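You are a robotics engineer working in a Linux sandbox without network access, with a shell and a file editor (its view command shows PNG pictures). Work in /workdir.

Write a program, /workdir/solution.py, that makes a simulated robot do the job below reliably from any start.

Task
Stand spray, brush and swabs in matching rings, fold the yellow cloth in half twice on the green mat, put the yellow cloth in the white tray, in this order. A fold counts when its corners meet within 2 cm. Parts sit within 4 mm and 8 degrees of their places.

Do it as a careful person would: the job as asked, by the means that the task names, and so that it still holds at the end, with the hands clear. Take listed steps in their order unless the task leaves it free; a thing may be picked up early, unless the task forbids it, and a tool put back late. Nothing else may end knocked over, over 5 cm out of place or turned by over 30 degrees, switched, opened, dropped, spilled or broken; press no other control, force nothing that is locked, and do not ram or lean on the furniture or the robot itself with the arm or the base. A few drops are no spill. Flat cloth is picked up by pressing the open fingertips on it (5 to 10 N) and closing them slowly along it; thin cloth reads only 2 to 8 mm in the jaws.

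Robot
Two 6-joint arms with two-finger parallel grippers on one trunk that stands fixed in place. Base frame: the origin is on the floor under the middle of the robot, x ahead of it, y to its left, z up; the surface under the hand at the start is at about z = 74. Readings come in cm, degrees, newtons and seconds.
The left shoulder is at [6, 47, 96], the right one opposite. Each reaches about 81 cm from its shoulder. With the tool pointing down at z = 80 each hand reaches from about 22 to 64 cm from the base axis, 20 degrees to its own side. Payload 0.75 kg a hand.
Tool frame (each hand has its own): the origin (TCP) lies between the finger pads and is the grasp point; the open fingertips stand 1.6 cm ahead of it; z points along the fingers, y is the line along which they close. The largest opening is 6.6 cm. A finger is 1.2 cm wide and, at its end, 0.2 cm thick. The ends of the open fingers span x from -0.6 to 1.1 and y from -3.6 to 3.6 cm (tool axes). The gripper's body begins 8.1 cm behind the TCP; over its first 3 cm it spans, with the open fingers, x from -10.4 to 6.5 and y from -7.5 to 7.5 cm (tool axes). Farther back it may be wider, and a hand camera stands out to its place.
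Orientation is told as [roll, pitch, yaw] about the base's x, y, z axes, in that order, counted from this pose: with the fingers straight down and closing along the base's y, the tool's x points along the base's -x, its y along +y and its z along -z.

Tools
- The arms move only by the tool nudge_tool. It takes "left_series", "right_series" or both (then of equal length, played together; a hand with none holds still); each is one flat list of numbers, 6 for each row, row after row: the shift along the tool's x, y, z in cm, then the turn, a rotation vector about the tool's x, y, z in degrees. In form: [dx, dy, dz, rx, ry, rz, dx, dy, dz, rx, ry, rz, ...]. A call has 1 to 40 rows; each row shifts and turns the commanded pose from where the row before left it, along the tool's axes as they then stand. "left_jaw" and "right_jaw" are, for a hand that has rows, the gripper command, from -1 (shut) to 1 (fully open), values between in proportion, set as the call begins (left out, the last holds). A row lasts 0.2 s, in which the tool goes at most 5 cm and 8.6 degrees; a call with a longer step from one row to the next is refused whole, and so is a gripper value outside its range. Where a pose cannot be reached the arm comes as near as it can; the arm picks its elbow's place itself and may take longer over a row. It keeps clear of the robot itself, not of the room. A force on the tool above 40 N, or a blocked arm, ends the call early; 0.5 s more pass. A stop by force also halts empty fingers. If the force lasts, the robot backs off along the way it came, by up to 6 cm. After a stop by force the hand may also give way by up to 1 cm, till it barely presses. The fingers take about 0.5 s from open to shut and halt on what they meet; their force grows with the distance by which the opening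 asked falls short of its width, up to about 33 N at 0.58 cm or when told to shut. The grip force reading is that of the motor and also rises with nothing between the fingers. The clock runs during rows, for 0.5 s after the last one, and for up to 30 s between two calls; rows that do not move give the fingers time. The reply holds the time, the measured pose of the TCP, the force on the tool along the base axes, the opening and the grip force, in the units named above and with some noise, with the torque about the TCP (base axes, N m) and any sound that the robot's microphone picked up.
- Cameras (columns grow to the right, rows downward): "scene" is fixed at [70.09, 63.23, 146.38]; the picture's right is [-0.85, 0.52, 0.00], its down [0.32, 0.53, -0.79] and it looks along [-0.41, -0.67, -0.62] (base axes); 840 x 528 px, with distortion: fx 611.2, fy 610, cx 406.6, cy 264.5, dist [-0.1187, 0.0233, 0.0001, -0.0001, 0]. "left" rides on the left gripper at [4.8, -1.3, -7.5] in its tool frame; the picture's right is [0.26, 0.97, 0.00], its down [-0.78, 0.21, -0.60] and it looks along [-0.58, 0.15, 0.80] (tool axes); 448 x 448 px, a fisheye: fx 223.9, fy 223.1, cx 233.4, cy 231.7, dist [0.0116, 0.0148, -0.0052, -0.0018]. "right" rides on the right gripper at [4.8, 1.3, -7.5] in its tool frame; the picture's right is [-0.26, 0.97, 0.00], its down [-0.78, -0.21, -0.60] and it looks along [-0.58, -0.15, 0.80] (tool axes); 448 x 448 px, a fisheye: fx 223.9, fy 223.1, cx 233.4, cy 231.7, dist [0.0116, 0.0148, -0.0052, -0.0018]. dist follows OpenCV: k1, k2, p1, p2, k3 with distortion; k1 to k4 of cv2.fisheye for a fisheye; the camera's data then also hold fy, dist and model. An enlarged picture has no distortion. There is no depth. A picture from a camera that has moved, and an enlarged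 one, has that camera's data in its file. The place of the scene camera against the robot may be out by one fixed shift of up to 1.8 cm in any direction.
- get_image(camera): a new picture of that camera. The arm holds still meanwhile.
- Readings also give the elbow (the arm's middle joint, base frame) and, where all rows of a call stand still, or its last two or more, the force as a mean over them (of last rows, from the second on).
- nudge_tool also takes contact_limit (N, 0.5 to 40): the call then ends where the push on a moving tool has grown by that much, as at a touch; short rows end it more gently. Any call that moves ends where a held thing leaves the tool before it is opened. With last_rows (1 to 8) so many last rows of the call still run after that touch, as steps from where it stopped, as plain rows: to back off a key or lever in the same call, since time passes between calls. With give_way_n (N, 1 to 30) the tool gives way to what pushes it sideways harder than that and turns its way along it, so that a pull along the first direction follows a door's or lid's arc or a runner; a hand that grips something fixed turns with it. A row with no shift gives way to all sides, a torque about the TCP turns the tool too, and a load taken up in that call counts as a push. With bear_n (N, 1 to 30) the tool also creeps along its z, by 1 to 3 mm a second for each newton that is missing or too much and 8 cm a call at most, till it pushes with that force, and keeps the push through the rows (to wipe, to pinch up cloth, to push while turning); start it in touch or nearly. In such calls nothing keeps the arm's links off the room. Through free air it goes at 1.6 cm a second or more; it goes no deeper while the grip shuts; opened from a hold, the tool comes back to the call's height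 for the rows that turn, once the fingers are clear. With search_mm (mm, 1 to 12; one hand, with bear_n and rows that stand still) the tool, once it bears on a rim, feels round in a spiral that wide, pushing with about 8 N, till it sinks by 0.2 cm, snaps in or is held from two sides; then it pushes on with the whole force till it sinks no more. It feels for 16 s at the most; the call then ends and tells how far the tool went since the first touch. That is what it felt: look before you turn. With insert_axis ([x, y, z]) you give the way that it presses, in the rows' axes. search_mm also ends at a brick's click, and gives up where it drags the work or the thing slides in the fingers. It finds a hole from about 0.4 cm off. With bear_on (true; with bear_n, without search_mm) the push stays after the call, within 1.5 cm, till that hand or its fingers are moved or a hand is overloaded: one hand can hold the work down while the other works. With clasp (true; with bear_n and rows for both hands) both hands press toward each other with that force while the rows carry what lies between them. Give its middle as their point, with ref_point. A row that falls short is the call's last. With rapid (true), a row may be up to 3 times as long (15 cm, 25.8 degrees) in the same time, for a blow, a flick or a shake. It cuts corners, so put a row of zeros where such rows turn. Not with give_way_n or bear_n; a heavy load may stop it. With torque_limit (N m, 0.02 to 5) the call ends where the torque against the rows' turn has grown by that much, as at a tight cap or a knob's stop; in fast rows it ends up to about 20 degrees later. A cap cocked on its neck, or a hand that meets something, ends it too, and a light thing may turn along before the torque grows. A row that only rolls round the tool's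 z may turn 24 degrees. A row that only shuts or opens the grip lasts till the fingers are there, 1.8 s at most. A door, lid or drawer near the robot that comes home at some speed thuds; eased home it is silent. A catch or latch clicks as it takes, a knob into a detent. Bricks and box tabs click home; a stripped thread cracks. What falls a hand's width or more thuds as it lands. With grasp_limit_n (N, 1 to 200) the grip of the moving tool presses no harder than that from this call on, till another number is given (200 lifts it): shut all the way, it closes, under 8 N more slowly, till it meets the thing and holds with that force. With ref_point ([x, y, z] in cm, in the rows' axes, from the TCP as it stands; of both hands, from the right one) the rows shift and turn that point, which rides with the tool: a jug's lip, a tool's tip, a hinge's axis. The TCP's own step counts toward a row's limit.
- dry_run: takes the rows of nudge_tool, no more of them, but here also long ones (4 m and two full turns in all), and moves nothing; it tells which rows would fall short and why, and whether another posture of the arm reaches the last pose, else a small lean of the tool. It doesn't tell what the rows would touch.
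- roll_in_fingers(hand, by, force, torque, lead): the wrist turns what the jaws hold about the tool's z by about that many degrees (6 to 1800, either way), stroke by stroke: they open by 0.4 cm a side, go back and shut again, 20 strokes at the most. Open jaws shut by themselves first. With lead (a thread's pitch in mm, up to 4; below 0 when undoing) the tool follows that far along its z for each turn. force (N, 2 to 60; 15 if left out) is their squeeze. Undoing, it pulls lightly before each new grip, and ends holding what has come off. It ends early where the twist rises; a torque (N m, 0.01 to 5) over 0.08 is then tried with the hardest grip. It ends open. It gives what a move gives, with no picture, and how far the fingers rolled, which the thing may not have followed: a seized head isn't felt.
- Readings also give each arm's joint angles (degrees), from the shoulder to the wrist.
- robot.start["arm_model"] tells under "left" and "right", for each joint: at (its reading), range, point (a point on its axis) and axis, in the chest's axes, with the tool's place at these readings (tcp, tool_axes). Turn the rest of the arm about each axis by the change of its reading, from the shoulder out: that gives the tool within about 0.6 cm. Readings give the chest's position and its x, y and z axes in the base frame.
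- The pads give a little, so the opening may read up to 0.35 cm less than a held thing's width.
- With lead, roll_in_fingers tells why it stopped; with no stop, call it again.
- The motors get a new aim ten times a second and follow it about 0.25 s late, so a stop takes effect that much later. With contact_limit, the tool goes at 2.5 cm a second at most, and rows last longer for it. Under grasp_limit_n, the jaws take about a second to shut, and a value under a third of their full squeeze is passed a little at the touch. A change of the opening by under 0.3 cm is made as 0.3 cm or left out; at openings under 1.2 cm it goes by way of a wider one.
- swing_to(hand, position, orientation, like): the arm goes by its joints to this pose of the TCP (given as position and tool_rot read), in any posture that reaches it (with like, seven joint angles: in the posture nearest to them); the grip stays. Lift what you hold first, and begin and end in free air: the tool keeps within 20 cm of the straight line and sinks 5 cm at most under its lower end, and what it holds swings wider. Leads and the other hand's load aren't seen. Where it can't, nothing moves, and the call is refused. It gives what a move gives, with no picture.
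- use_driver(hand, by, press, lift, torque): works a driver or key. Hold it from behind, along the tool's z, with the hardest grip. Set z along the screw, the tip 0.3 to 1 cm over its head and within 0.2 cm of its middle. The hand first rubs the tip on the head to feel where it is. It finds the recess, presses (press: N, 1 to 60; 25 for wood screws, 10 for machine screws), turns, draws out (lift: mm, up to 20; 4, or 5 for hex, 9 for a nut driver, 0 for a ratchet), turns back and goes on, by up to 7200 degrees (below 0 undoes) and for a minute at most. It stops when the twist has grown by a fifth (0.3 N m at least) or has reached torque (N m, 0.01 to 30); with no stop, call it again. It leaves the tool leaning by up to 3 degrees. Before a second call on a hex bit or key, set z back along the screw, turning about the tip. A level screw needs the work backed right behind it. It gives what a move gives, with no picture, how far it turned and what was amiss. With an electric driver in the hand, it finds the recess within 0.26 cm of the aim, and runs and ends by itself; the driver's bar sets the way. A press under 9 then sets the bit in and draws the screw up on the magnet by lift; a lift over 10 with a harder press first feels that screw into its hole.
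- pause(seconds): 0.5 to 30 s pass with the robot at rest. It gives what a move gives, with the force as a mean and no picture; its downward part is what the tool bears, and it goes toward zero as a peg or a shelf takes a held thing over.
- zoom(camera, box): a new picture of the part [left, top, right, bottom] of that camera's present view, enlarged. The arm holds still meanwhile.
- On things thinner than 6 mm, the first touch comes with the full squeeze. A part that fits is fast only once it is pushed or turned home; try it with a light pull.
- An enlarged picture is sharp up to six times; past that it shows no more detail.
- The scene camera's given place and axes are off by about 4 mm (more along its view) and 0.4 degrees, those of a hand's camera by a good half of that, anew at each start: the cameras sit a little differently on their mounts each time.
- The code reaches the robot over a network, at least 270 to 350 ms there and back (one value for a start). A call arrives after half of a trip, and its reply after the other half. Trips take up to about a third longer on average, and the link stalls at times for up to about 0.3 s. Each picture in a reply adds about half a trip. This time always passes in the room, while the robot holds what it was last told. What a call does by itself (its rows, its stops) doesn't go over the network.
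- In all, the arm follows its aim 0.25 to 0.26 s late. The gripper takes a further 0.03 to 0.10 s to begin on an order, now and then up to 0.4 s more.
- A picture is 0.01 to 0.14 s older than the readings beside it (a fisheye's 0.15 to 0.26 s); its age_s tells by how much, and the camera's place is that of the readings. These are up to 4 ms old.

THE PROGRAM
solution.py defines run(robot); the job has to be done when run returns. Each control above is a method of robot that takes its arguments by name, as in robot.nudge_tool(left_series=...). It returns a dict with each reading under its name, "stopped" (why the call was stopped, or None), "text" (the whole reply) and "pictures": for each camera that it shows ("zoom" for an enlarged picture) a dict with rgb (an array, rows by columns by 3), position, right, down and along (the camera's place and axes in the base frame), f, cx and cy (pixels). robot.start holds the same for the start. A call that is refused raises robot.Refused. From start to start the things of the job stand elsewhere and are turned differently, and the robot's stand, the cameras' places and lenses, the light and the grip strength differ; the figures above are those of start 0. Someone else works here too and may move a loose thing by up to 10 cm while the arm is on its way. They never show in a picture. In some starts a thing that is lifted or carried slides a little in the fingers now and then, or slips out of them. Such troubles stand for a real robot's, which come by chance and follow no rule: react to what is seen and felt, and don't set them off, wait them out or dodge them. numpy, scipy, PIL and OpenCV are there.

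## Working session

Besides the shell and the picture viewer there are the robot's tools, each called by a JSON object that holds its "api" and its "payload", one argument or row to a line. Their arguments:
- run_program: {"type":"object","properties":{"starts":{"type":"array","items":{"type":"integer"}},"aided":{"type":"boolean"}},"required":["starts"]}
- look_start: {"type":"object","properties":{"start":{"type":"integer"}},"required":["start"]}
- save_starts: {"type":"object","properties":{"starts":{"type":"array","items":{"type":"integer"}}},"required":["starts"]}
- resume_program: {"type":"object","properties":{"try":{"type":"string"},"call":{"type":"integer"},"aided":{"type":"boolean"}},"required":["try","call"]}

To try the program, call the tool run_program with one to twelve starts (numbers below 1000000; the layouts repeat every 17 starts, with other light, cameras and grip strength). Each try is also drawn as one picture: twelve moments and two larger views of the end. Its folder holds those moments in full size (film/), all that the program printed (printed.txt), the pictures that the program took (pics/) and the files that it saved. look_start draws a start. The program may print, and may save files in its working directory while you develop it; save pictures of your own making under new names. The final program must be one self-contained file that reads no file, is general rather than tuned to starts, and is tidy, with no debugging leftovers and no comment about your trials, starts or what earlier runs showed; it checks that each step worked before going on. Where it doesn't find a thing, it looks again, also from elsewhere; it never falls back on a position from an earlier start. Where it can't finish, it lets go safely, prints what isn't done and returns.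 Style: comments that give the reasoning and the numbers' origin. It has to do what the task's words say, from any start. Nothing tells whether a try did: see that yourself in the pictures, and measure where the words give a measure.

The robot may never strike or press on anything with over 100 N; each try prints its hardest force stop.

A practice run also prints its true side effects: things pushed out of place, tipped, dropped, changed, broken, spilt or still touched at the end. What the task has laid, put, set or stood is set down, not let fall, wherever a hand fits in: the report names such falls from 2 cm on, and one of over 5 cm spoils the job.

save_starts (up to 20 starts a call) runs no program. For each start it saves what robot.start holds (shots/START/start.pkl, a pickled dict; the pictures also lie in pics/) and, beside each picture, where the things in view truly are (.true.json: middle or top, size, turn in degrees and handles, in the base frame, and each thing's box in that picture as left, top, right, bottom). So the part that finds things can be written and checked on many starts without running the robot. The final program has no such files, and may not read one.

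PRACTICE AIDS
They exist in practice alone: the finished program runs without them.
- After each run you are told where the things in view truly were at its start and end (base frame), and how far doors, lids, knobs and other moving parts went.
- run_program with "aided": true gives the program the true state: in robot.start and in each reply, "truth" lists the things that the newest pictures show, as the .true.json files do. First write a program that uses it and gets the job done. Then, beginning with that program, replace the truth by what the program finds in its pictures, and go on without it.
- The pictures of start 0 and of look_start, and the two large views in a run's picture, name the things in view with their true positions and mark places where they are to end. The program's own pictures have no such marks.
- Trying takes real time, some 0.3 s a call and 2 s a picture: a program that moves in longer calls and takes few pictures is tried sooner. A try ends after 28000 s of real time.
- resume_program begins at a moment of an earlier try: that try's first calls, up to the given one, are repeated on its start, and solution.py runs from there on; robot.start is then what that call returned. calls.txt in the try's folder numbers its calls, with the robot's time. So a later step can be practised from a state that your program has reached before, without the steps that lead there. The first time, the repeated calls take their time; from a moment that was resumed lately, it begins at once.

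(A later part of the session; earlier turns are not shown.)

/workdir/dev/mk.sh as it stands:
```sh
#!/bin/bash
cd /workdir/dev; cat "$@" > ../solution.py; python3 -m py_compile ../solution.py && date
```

View /tmp/m.png

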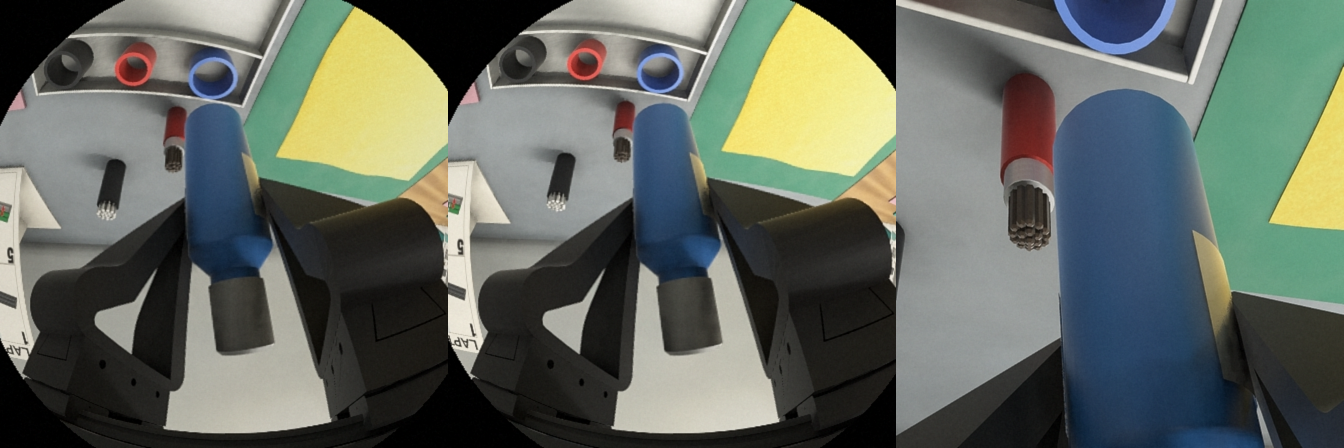

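```bash
cd /workdir/src; wc -l *.py; cat b.sh mk.sh; cat a_base.py dbg.py
```

```text
   170 a_base.py
   243 b_rig.py
   110 c_mat.py
   293 d_solids.py
    61 dbg.py
   155 e_bench.py
   266 f_items.py
   295 g_cloth.py
   383 h_fold.py
   191 x_all.py
    29 x_even.py
    23 x_look.py
    29 x_nip.py
    35 x_shear.py
   156 x_swing.py
    29 x_tmp.py
    16 x_undo.py
    13 z_cloth.py
    12 z_items.py
    31 z_main.py
  2540 total
#!/bin/bash
cd /workdir/src; ./mk.sh b_rig.py c_mat.py d_solids.py e_bench.py f_items.py g_cloth.py h_fold.py z_main.py; python3 -c "import ast;ast.parse(open('/workdir/solution.py').read());print('ok')"; python3 -m pyflakes ../solution.py 2>&1 | head
#!/bin/bash
cd /workdir/src; cat a_base.py dbg.py "$@" > ../solution.py; python3 -m py_compile ../solution.py && date
import copy
import re
from itertools import product

import cv2
import numpy as np
from scipy.spatial import cKDTree
from scipy.spatial.transform import Rotation

# Lengths are in cm and angles in degrees throughout. A pose is a pair (point, 3 x 3 axes).
UP = np.array([0.0, 0.0, 1.0])
FINGERS_DOWN = np.diag([-1.0, 1.0, -1.0])   # the tool's axes at roll = pitch = yaw = 0
TABLE = 74.0                                # the world's heights are counted from the table top
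MAT_TOP, MAT_SIZE = TABLE + 0.2, 41.6       # measured on the mat


class Trouble(Exception):
    """A step could not be finished; the message says which."""


# ---------------------------------------------------------------- geometry

def unit(v):
    return v / (np.linalg.norm(v, axis=-1, keepdims=True) + 1e-12)


def length(v):
    return np.linalg.norm(v, axis=-1)


def turn(vector):
    return Rotation.from_rotvec(vector, degrees=True).as_matrix()


def turn_vector(matrix):
    return Rotation.from_matrix(matrix).as_rotvec(degrees=True)


def turn_between(a, b):
    """The shortest turn that takes direction a to direction b."""
    return turn(unit(np.cross(a, b)) * np.degrees(np.arccos(np.clip(unit(a) @ unit(b), -1, 1))))


def across(axis, toward):
    """The direction square to an axis that lies nearest to another direction."""
    return unit(toward - (toward @ axis) * axis)


def heading(angle):
    return np.array([np.cos(np.radians(angle)), np.sin(np.radians(angle)), 0.0])


def bearing(v):
    return np.degrees(np.arctan2(v[1], v[0]))


def wrap(angle):
    return (angle + 180) % 360 - 180


def at_height(point, z):
    return np.array([point[0], point[1], z], float)


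def tool_axes(yaw, lean=0.0, toward=None):
    """Fingers down, turned by yaw, their tips then leant toward a bearing (the yaw if none is given)."""
    toward = yaw if toward is None else toward
    return turn(heading(toward - 90) * lean) @ turn(UP * yaw) @ FINGERS_DOWN


def blend(a, b, share):
    """The pose that lies a share of the way from pose a to pose b."""
    return a[0] + share * (b[0] - a[0]), turn(share * turn_vector(b[1] @ a[1].T)) @ a[1]


# ---------------------------------------------------------------- cameras

class View:
    """A picture with its camera model. `blocked` marks pixels that show the camera's own hand."""

    def __init__(self, picture):
        self.rgb = picture["rgb"]
        self.eye = np.array(picture["position"], float)
        axes = np.array([picture["right"], picture["down"], picture["along"]], float).T
        self.axes = Rotation.from_matrix(axes).as_matrix()
        self.f = np.array([picture["f"], picture.get("fy", picture["f"])], float)
        self.centre = np.array([picture["cx"], picture["cy"]], float)
        self.fisheye = picture.get("model") == "fisheye"
        self.dist = np.array(picture.get("dist", [0.0] * 5), float)
        self.size = np.array(self.rgb.shape[1::-1])
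        self.blocked = np.zeros(self.rgb.shape[:2], np.uint8)
        self.smooth = cv2.GaussianBlur(self.rgb.astype(np.float32), (0, 0), 0.7)

    def moved(self, shift, rotation, about):
        view = copy.copy(self)
        view.eye = about + rotation @ (self.eye - about) + shift
        view.axes = rotation @ self.axes
        return view

    def _stretch(self, r):
        """The lens model's radial factor (OpenCV's; the tangential terms are under 0.1 px)."""
        k, r2 = self.dist, r * r
        if self.fisheye:
            return 1 + r2 * (k[0] + r2 * (k[1] + r2 * (k[2] + r2 * k[3])))
        return 1 + r2 * (k[0] + r2 * k[1])

    def project(self, points):
        local = (np.asarray(points) - self.eye) @ self.axes
        side = length(local[..., :2]) + 1e-9
        angle = np.arctan2(side, local[..., 2])
        # Angles far outside the field of view are capped, where the lens polynomial would fold back.
        r = np.minimum(angle, 1.6) if self.fisheye else np.tan(np.minimum(angle, 1.0))
        return local[..., :2] * (r * self._stretch(r) / side)[..., None] * self.f + self.centre

    def rays(self, pixels):
        xy = (np.asarray(pixels, float) - self.centre) / self.f
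        r = seen = length(xy) + 1e-9
        for _ in range(8):
            r = seen / self._stretch(r)
        angle = r if self.fisheye else np.arctan(r)
        local = np.concatenate([xy * (np.sin(angle) / seen)[..., None], np.cos(angle)[..., None]], -1)
        return local @ self.axes.T

    def on_level(self, pixels, z):
        rays = self.rays(pixels)
        return self.eye + rays * ((z - self.eye[2]) / np.minimum(rays[..., 2], -1e-3))[..., None]

    def sample(self, image, pixels):
        """Bilinear samples of an image, of this picture's size, at pixels of any shape."""
        flat = np.asarray(pixels, np.float32).reshape(-1, 2)
        # remap wants a map of under 32767 pixels a side, so the list is folded into rows.
        rows = np.resize(flat, (len(flat) // 256 + 1, 256, 2)) if len(flat) else np.zeros((1, 256, 2), np.float32)
        values = cv2.remap(np.asarray(image, np.float32), rows[..., 0], rows[..., 1], cv2.INTER_LINEAR)
        return values.reshape(rows.shape[0] * 256, -1)[:len(flat)].reshape(pixels.shape[:-1] + image.shape[2:])

    def shows(self, points):
        pixels = self.project(points)
        inside = ((pixels > 3) & (pixels < self.size - 4)).all(-1)
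        column, row = np.moveaxis(np.clip(pixels, 0, self.size - 1).astype(int), -1, 0)
        return inside & (self.blocked[row, column] == 0)

    def block(self, points, margin=0):
        """Mark the convex hull of some points as hidden, on a copy of the mask."""
        hull = cv2.convexHull(np.clip(self.project(points), -3000, 3000).astype(np.int32))
        self.blocked = cv2.fillConvexPoly(self.blocked.copy(), hull, 1)
        if margin:
            cv2.polylines(self.blocked, [hull], True, 1, 2 * int(margin))

    def colours(self, points):
        """The colours seen at some points, with the grain smoothed."""
        return self.sample(self.smooth, self.project(points))


def hsv(rgb):
    values = np.asarray(rgb, np.float32).reshape(-1, 1, 3) / 255
    return np.moveaxis((cv2.cvtColor(values, cv2.COLOR_RGB2HSV) if len(values) else values).reshape(rgb.shape), -1, 0)


def is_green(rgb):
    """The mat has hue 137 to 162 and saturation 0.3 to 0.45; the table's saturation is under 0.18."""
    hue, saturation, value = hsv(rgb)
    return (hue > 115) & (hue < 180) & (saturation > 0.22) & (value > 0.22)


def is_yellow(rgb):
    """The cloth has hue 42 to 61 and saturation 0.45 to 0.76; wood lies under hue 38."""
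    hue, saturation, value = hsv(rgb)
    return (hue > 38) & (hue < 75) & (saturation > 0.3) & (value > 0.4)


import os as _os, re as _re, pickle as _pickle
from PIL import Image as _Image
np.set_printoptions(precision=2, suppress=True, linewidth=200)
_m = _re.findall(r'start(\d+)', _os.getcwd())
START = int(_m[0]) if _m else -1
VAR = START // 17
class _Log:
    def __init__(s): s.f = open('out.txt', 'w') if _m else None; s.calls = []; s.n = 0; s.pics = []; s.truth = {}; s.clock = 0; s.ims = []
    def wrap(s, robot):
        log = s
        class W:
            def __getattr__(w, k):
                a = getattr(robot, k)
                if k in ('start', 'Refused'): return a
                def f(**kw):
                    r = a(**kw); log.n += 1; log.clock = r.get('clock', log.clock); log.see(r); return r
                return f
        s.see(robot.start); return W()
    def see(s, r):
        for t in r.get('truth') or []: s.truth[t['name'] + ('_top' if 'top' in t else '')] = t
    def call(s, rig, aims, reply, options):
        s.calls.append(dict(n=s.n, opt=dict(options), stopped=reply['stopped'], clock=reply['clock'], **{h.name: dict(aim=h.aim, read=h.read, joints=reply[h.name + '_joint angles'], slack=h.slack, moved=h in aims, gap=h.opening, F=reply[h.name + '_wrist_force']) for h in rig.hands}))
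        extra = [l for l in reply['text'].split('\n') if l and not _re.match('(clock|left_|right_|chest|left joints|right joints|truth)', l)]
        extra = [l for l in extra if "stops so far" not in l]
        if extra or reply["stopped"]: P('   text:', reply['stopped'], extra)
    def picture(s, rig, hand, view):
        s.pics.append(dict(n=s.n, cam=hand.name if hand else 'scene', off=(hand.shift, hand.rotation, hand.read[0]) if hand else rig.scene_error, pose=hand.pose if hand else None, gap=hand.opening if hand else None))
    drawing = False
    def edges(s, view, points, seen, good, first):
        if first: s.e = []
        s.e.append((view, points, seen, good))
    def draw(s, H):
        s.cov = np.linalg.inv(H)
        if not s.drawing: return
        last = s.e[-len(s.e) // 7:]
        for view in {id(e[0]): e[0] for e in last}.values():
            U = np.concatenate([view.project(e[1]) for e in last if e[0] is view]); S = np.concatenate([e[2] for e in last if e[0] is view]); G = np.concatenate([e[3] for e in last if e[0] is view])
            if not S.any(): continue
            a = np.maximum(U[S].min(0) - 15, 0).astype(int); b = np.minimum(U[S].max(0) + 15, view.size).astype(int); z = 300 / max(b - a)
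            m = cv2.resize(view.rgb[a[1]:b[1], a[0]:b[0]], None, fx=z, fy=z, interpolation=cv2.INTER_CUBIC)
            for u, sn, g in zip(U, S, G): cv2.circle(m, tuple(((u - a + .5) * z).astype(int).tolist()), 1, (0, 255, 0) if g else (255, 0, 255) if sn else (255, 255, 0), -1)
            s.k = getattr(s, 'k', 0) + 1; cv2.putText(m, str(s.n), (2, 12), 0, .45, (255, 255, 0)); s.image(m, '%03d' % s.k)
    def keep(s, tag, *views, **extra):
        if _m: _pickle.dump(dict(views=[{k: v for k, v in w.__dict__.items() if k != 'smooth'} for w in views], truth=s.truth.get('yellow cloth'), **extra), open(f'keep_{s.n:03d}_{tag}.pkl', 'wb'))
    def save(s):
        _pickle.dump(dict(calls=s.calls, pics=s.pics), open('log.pkl', 'wb'))
    def image(s, m, tag=''):
        if _m: _Image.fromarray(m).save(f'dbg_{s.n:03d}_{tag}.png')
        else: s.ims.append(m)
LOG = _Log()
def P(*a): print(f'#{LOG.n} t={LOG.clock:.0f}', *a, file=LOG.f, flush=True)
def SHOW(tag, *hands):
    for h in hands:
        p, R = h.pose; P(tag, h.name[0], p, Rotation.from_matrix(R @ FINGERS_DOWN).as_euler('xyz', degrees=True).round(1), 'gap', h.opening, 'lag', h.aim[0] - h.read[0], 'F', LOG.calls[-1][h.name]['F'])
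def TRUE(name):
    t = LOG.truth.get(name); return None if t is None else (t.get('own_corners') or (t.get('centre'), t.get('tilt')))

def SHOWMISS(poses):
    P('  miss', *[x for h, p in poses.items() for x in (h.name[0], p[0] - h.pose[0], turn_vector(p[1] @ h.pose[1].T).round(1))])
NAMES = dict(spray='screen spray', brush='dust brush', swabs='swab tube')
```

```bash
cd /workdir/src; cat b_rig.py c_mat.py
```

```text
# ---------------------------------------------------------------- the robot

FULL_OPENING = 6.6
TIP = 1.6            # the fingertips stand this far ahead of the TCP
# Friction lets each joint rest anywhere within so many degrees of its aim (measured with small steps).
DEAD_BAND = np.array([0.14, 1.05, 0.42, 0.12, 0.23, 0.12])
SAG = 0.033          # degrees that the shoulder hangs lower for each further cm of reach (measured)


def finger_corners(opening, side):
    """Corners of one finger in the tool frame: a wedge that widens from its tip to 5.2 by 2.7 cm."""
    levels = ((TIP, 0.6, 0.0, 0.3), (-3.5, 2.7, 0.0, 2.7), (-8.1, 2.3, 0.0, 2.7))
    return np.array([[x, side * (opening / 2 + y), z]
                     for z, half, *faces in levels for x in (-half, half) for y in faces])


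class Hand:
    """One hand: its readings, its arm's geometry, and how far it truly lies from where it is read.

    The true pose differs from the read one by a shift and a turn about the TCP that change only slowly
    with the posture, so they are kept from one look of the hand's camera to the next.
    """

    def __init__(self, name, start):
        self.name = name
        self.side = 1 if name == "left" else -1
        model = start["arm_model"][name]
        chain = np.array([model["point"][k] for k in (1, 3, 5)] + [model["tcp"]], float)
        self.shoulder = start["chest position"] + chain[0] @ start["chest axes"]
        self.upper_arm, self.forearm, self.wrist_to_tcp = length(np.diff(chain, axis=0))
        self.shift, self.rotation = np.zeros(3), np.eye(3)
        self.slack = np.zeros(6)   # where each joint's aim lies in its dead band
        self.first_posture = list(start[name + "_joint angles"])
        self.note(start)
        self.anchor()

    def note(self, reply):
        angles = Rotation.from_euler("xyz", reply[self.name + "_tool_rot"], degrees=True)
        self.read = np.array(reply[self.name + "_position"], float), angles.as_matrix() @ FINGERS_DOWN
        self.opening = reply[self.name + "_finger_gap"]

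    @property
    def pose(self):
        return self.read[0] + self.shift, self.rotation @ self.read[1]

    def as_read(self, pose):
        return pose[0] - self.shift, self.rotation.T @ pose[1]

    def correct(self, shift, rotation):
        self.shift, self.rotation = self.shift + shift, rotation @ self.rotation

    def elbow_and_wrist(self, read):
        wrist = read[0] - self.wrist_to_tcp * read[1][:, 2]
        span = wrist - self.shoulder
        along = (length(span) + (self.upper_arm ** 2 - self.forearm ** 2) / length(span)) / 2
        rise = np.sqrt(max(self.upper_arm ** 2 - along ** 2, 4.0))
        return self.shoulder + along * unit(span) + rise * across(unit(span), UP), wrist

    def stretch(self, pose):
        """How far the wrist lies beyond the arm's full length."""
        return length(self.elbow_and_wrist(self.as_read(pose))[1] - self.shoulder) - self.upper_arm - self.forearm

    def shoulder_is_free(self, pose):
        """The shoulder's range ends with the upper arm 8.8 degrees above level."""
        return unit(self.elbow_and_wrist(self.as_read(pose))[0] - self.shoulder)[2] > np.sin(np.radians(10))

    def roll(self, pose):
        """How far the last joint is turned from its middle."""
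        read = self.as_read(pose)
        elbow, wrist = self.elbow_and_wrist(read)
        _, closing, fingers = read[1].T
        upright = wrap(bearing(wrist - self.shoulder) - bearing(closing) + 90)
        hinge = np.cross(wrist - elbow, fingers)
        return upright + wrap(np.degrees(np.arctan2(np.cross(hinge, closing) @ fingers, hinge @ closing)) - upright)

    def within_reach(self, pose, pivot=np.zeros(3)):
        """A pose, leant about a point of the tool away from the shoulder as far as reach asks for."""
        point, hinge = pose[0] + pose[1] @ pivot, heading(bearing(pose[0] - self.shoulder) - 90)
        for lean in range(60):
            axes = turn(hinge * lean) @ pose[1]
            leant = point - axes @ pivot, axes
            if self.stretch(leant) < -2.0 and self.shoulder_is_free(leant):
                break
        return leant

    def reaches(self, pose):
        """Whether the arm takes a pose with something to spare at each of its limits."""
        read = self.as_read(pose)
        elbow, wrist = self.elbow_and_wrist(read)
        return (self.stretch(pose) < -1.2 and self.shoulder_is_free(pose)
                and unit(wrist - elbow) @ read[1][:, 2] < np.cos(np.radians(20))   # a straight wrist spins the forearm
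                and abs(self.roll(pose)) < 169)                                    # the last joint ends at 175

    def jacobian(self, read):
        """How the tool shifts and turns for one degree of each of the six joints."""
        elbow, wrist = self.elbow_and_wrist(read)
        hinge, forearm, tool = unit(np.cross(UP, wrist - self.shoulder)), unit(wrist - elbow), read[1][:, 2]
        axes = np.array([UP, hinge, hinge, forearm, unit(np.cross(forearm, tool)), tool])
        pivots = np.array([self.shoulder, self.shoulder, elbow, wrist, wrist, wrist])
        return np.c_[np.radians(np.cross(axes, read[0] - pivots)), axes].T

    def joint_steps(self, start, end):
        """The joints' steps between two near poses (damped, for a stretched arm)."""
        jacobian = self.jacobian(end)
        step = np.r_[end[0] - start[0], turn_vector(end[1] @ start[1].T)]
        return np.linalg.solve(jacobian.T @ jacobian + 1e-4 * np.eye(6), jacobian.T @ step)

    def aim_for(self, read):
        """The command under which the arm, with its present slack, rests at a pose."""
        lag = self.slack.copy()
        lag[1] -= SAG * (length((read[0] - self.shoulder)[:2]) - 30)
        step = self.jacobian(read) @ lag
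        return read[0] + step[:3], turn(step[3:]) @ read[1]

    def lead(self, start, end):
        """The command for a short step: each joint that has to move is aimed across its dead band first."""
        # The factor lets a step of a tenth of the band ask for all of it, yet ignores the readings' noise.
        self.slack = np.clip(self.slack + 20 * self.joint_steps(start, end), -DEAD_BAND, DEAD_BAND)
        return self.aim_for(end)

    def anchor(self):
        """Count further steps from where the hand has got to."""
        self.goal, self.aim = self.read, self.aim_for(self.read)


def steps_between(starts, ends, step, angle):
    """Several hands' moves, cut into as many equal steps as the longest needs."""
    count = max(max(length(b[0] - a[0]) / step, length(turn_vector(b[1] @ a[1].T)) / angle, 1)
                for a, b in zip(starts, ends))
    count = int(np.ceil(count))
    return [[blend(a, b, (k + 1) / count) for a, b in zip(starts, ends)] for k in range(count)]


class Rig:
    """The robot's controls, in true poses."""

    def __init__(self, robot):
        self.robot = robot
        self.left, self.right = self.hands = Hand("left", robot.start), Hand("right", robot.start)
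        self.scene_error = np.zeros(3), np.eye(3)

    def play(self, hands, stages, jaws=None, hold=0, **options):
        """Lead the commanded poses through stages (one pose a hand). Returns why it was stopped, or None."""
        aims = [[hand.aim for hand in hands]]
        for stage in stages:
            aims += steps_between(aims[-1], stage, 4.9, 8.4)   # the limits of a row
        aims += aims[-1:] * hold
        rows = np.array([[np.r_[(b[0] - a[0]) @ a[1], turn_vector(a[1].T @ b[1])] for a, b in zip(*pair)]
                         for pair in zip(aims, aims[1:])]).round(4)
        for hand, opening in (jaws or {}).items():
            options[hand.name + "_jaw"] = float(np.clip(2 * opening / FULL_OPENING - 1, -1, 1))
        for first in range(0, len(rows), 40):
            series = {hand.name + "_series": rows[first:first + 40, k].ravel().tolist() for k, hand in enumerate(hands)}
            reply = self.robot.nudge_tool(**series, **options)
            for hand in self.hands:
                hand.note(reply)
            # A row that is out of reach is the call's last, and a stop makes the measured pose the commanded one.
            short = re.search(r"as far as the arm can: row (\d+)", reply["text"])
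            for hand, aim in zip(hands, aims[min(first + (int(short[1]) if short else 40), len(rows))]):
                hand.aim = aim
                if reply["stopped"]:
                    hand.goal, hand.aim, hand.slack = hand.read, hand.read, np.zeros(6)
            LOG.call(self, hands, reply, options)  # dbg
            if short or reply["stopped"]:
                break
        return reply["stopped"]

    def move(self, paths, step=3.0, pressing=False, **options):
        """Take hands through lists of true poses, `step` cm to a row of 0.2 s.

        With `pressing`, what a hand falls short is kept as a push, and the next move goes on from the goal.
        """
        hands = list(paths)
        last, stages = [hand.goal for hand in hands], []
        for poses in zip(*paths.values()):
            for reads in steps_between(last, [hand.as_read(pose) for hand, pose in zip(hands, poses)], step, 6.5):
                stages.append([hand.lead(a, b) for hand, a, b in zip(hands, last, reads)])
                last = reads
        for hand, goal in zip(hands, last):
            hand.goal = goal
        stopped = self.play(hands, stages, **options)
        if not (pressing or stopped):
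            for hand in hands:
                hand.anchor()
        return stopped

    def stay(self, hands, rows, **options):
        return self.play(hands, [[hand.aim for hand in hands]], hold=rows - 1, **options)

    def push(self, shifts, rows, **options):
        """Shift the commands of hands that touch something, so that they keep their push."""
        self.play(list(shifts), [[(hand.aim[0] + shift * (k + 1) / rows, hand.aim[1]) for hand, shift in shifts.items()]
                                 for k in range(rows)], **options)

    def ease(self, hands):
        """Take a push back without moving."""
        for hand in hands:
            hand.goal = hand.read
        self.move({hand: [hand.pose] for hand in hands}, hold=1)

    def unwind(self, hand, pose):
        """Go to a pose by the joints, into the posture of the start: for an arm that has run into its limits."""
        point, axes = hand.as_read(pose)
        angles = Rotation.from_matrix(axes @ FINGERS_DOWN).as_euler("xyz", degrees=True)
        hand.note(self.robot.swing_to(hand=hand.name, position=point.tolist(), orientation=angles.tolist(),
                                      like=hand.first_posture))
        hand.goal, hand.aim, hand.slack = hand.read, hand.read, np.zeros(6)

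    def look(self, hand=None, box=None):
        """A picture from a hand's camera or the scene camera, whole or enlarged, in its true place."""
        camera = hand.name if hand else "scene"
        if box is None:
            view = View(self.robot.get_image(camera=camera)["pictures"][camera])
        else:
            view = View(self.robot.zoom(camera=camera, box=box)["pictures"]["zoom"])
        LOG.picture(self, hand, view)  # dbg
        if hand is None:
            return view.moved(*self.scene_error, view.eye)
        view = view.moved(hand.shift, hand.rotation, hand.read[0])
        point, axes = hand.pose
        for side in (1, -1):
            corners = finger_corners(hand.opening, side)
            # Points along all chords, since a fisheye bends the finger's edges.
            chords = corners[:, None, None] + np.linspace(0, 1, 5)[:, None] * (corners - corners[:, None])[:, :, None]
            chords = chords.reshape(-1, 3)
            view.block(point + chords[chords[:, 2] > -6] @ axes.T, margin=0.02 * view.f[0])
        if view.fisheye:
            pixels = np.dstack(np.meshgrid(*map(np.arange, view.size)))
            # The lens shows 61 degrees to each side, and the gripper's body fills what looks backward.
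            rays = view.rays(pixels)
            view.blocked |= (rays @ view.axes[:, 2] < np.cos(np.radians(61))) | (rays @ axes[:, 2] < 0.1)
        return view

    def enlarge(self, hand, whole, points, margin):
        """An enlarged picture of some points, with a margin in cm; `whole` is the camera's present view."""
        pixels = whole.project(points)
        middle = (pixels.min(0) + pixels.max(0)) / 2
        half = np.ptp(pixels, axis=0) / 2 + margin * whole.f / length(np.mean(points, 0) - whole.eye)
        half = whole.size * np.clip((half / whole.size).max(), 1 / 12, 1 / 3)   # sharp up to six times
        middle = np.clip(middle, half, whole.size - half)
        return self.look(hand, [int(x) for x in np.r_[middle - half, middle + half]])


# ---------------------------------------------------------------- the mat as a landmark

def border(view, matches, weights):
    """The border of one colour's area to a fraction of a pixel: pixels, outward normals, colours within and beyond.

    The weights on red, green and blue make a measure that is high on that colour and low on its neighbours.
    """
    area = matches(cv2.GaussianBlur(view.rgb, (0, 0), 1.0)).astype(np.uint8)
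    area = cv2.morphologyEx(area, cv2.MORPH_OPEN, np.ones((3, 3), np.uint8))
    contours = [c[:, 0] for c in cv2.findContours(area, cv2.RETR_LIST, cv2.CHAIN_APPROX_NONE)[0] if len(c) > 30]
    pixels = np.concatenate(contours + [np.zeros((1, 2))])[::2]
    soft = cv2.GaussianBlur(area.astype(np.float32), (0, 0), 2)
    normals = -unit(view.sample(np.dstack([cv2.Sobel(soft, -1, 1, 0), cv2.Sobel(soft, -1, 0, 1)]), pixels))
    steps = np.linspace(-2.5, 3.5, 13)
    profile = view.sample(view.smooth, pixels[:, None] + steps[:, None] * normals[:, None])
    # The edge lies where the measure has fallen half way: the area under its normalised profile.
    chroma = profile @ weights
    high, low = chroma[:, :2].mean(1), chroma[:, -2:].mean(1)
    share = np.clip((chroma - low[:, None]) / np.maximum(high - low, 1)[:, None], 0, 1)
    offset = steps[0] + (share[:, 1:] + share[:, :-1]).sum(1) * (steps[1] - steps[0]) / 2
    keep = (high - low > 0.55 * high) & ((pixels > 5) & (pixels < view.size - 6)).all(1)
    return ((pixels + offset[:, None] * normals)[keep], normals[keep],
            profile[keep, :2].mean(1), profile[keep, -2:].mean(1))


def mat_border(view):
    """Where the green meets the grey table. A darker neighbour is a finger or an arm in front of the mat."""
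    pixels, normals, within, beyond = border(view, is_green, np.array([-1.0, 1.0, 0.0]))
    keep = (beyond.max(1) > 0.7 * within.max(1)) & (hsv(beyond)[1] < 0.25)
    return pixels[keep], normals[keep]


def on_level(view, pixels, normals, z):
    """Border pixels and their normals, laid on a level."""
    points = view.on_level(pixels, z)
    return points, unit(np.cross(UP, view.on_level(pixels + normals[:, ::-1] * [-1, 1], z) - points))


class Mat:
    def __init__(self, middle, yaw):
        self.middle, self.yaw = at_height(middle, MAT_TOP), yaw

    def outline(self):
        steps = np.arange(-MAT_SIZE / 2, MAT_SIZE / 2, 0.1)[:, None]
        normals = [heading(self.yaw + 90 * k) for k in range(4)]
        points = [self.middle + n * MAT_SIZE / 2 + steps * np.cross(UP, n) for n in normals]
        return np.concatenate(points), np.repeat(normals, len(steps), 0)

    def holds(self, points, margin=0.0):
        local = (points - self.middle) @ turn(UP * self.yaw)
        return np.abs(local[..., :2]).max(-1) < MAT_SIZE / 2 + margin


def find_mat(view):
    """The square of the mat's size on which most of the green border lies, or None."""
    points, normals = on_level(view, *mat_border(view), MAT_TOP)
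    near = length(points[:, :2]) < 110   # no farther than the arms could work
    points, normals = points[near], normals[near]
    best, most = None, 60
    for yaw in np.arange(-45, 45, 0.5):
        middle, support = np.zeros(3), []
        for axis in (heading(yaw), heading(yaw + 90)):
            facing = normals @ axis
            votes = (points @ axis - np.sign(facing) * MAT_SIZE / 2)[np.abs(facing) > 0.95]
            if len(votes) < 15:
                break
            # Opposite edges may disagree by 1 cm, as the camera's given height is off by up to 2 cm.
            apart = np.abs(votes[:, None] - votes)
            agree = votes[apart[np.argmax((apart < 1.5).sum(1))] < 1.5]
            middle += axis * agree.mean()
            support.append(np.exp(-(apart / 0.3) ** 2).sum() ** 0.5)
        if len(support) == 2 and sum(support) > most:
            best, most = Mat(middle, yaw), sum(support)
    return best


def register(view, mat, about, spread):
    """The shift and turn (about a point) that lay the mat's border in a view on its known outline.

    spread: how far the camera may be off, in cm and degrees. Also returns the number of points that fit.
    """
    pixels, normals = mat_border(view)
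    rays, outward = view.rays(pixels), view.rays(pixels + normals)
    rays, outward = rays[rays[:, 2] < -0.15], outward[rays[:, 2] < -0.15]
    if len(rays) < 30:
        return np.zeros(3), np.eye(3), 0
    points, lines = mat.outline()
    tree, prior, error = cKDTree(points), np.diag(np.repeat(spread, 3) ** -2.0), np.zeros(6)
    # Each round trusts only points within so many pixels of their line: wide first, then narrow.
    for scale in (25, 15, 10, 6, 4, 2.5, 1.5, 1, 1, 1):
        rotation = turn(error[3:])
        arm = rotation @ (view.eye - about)
        eye, ray, beside = about + arm + error[:3], rays @ rotation.T, outward @ rotation.T
        slant = np.maximum(-ray[:, 2], 0.03)
        apart, nearest = tree.query(eye + ray * ((eye[2] - MAT_TOP) / slant)[:, None])
        sight, normal = points[nearest] - eye, lines[nearest]
        # The miss is the ray's angle to the plane through the eye and the outline's tangent.
        plane = unit(np.cross(np.cross(UP, normal), sight))
        plane *= np.sign((plane * normal).sum(1))[:, None]
        distance = length(sight)[:, None]
        miss = (plane * ray).sum(1) * view.f[0]
        slopes = view.f[0] * np.c_[plane / distance, np.radians(np.cross(ray, plane) + np.cross(arm, plane) / distance)]
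        same_side = (unit(beside - ray) * plane).sum(1) > 0.7
        close = apart < 3 * scale * distance[:, 0] / view.f[0] / slant + 0.1
        weights = same_side * close / (1 + (miss / scale) ** 2) ** 2
        weighted = slopes.T * weights / (2 * scale) ** 2
        error -= np.linalg.solve(weighted @ slopes + prior, weighted @ miss + prior @ error)
    return error[:3], turn(error[3:]), int((weights > 0.25).sum())
```

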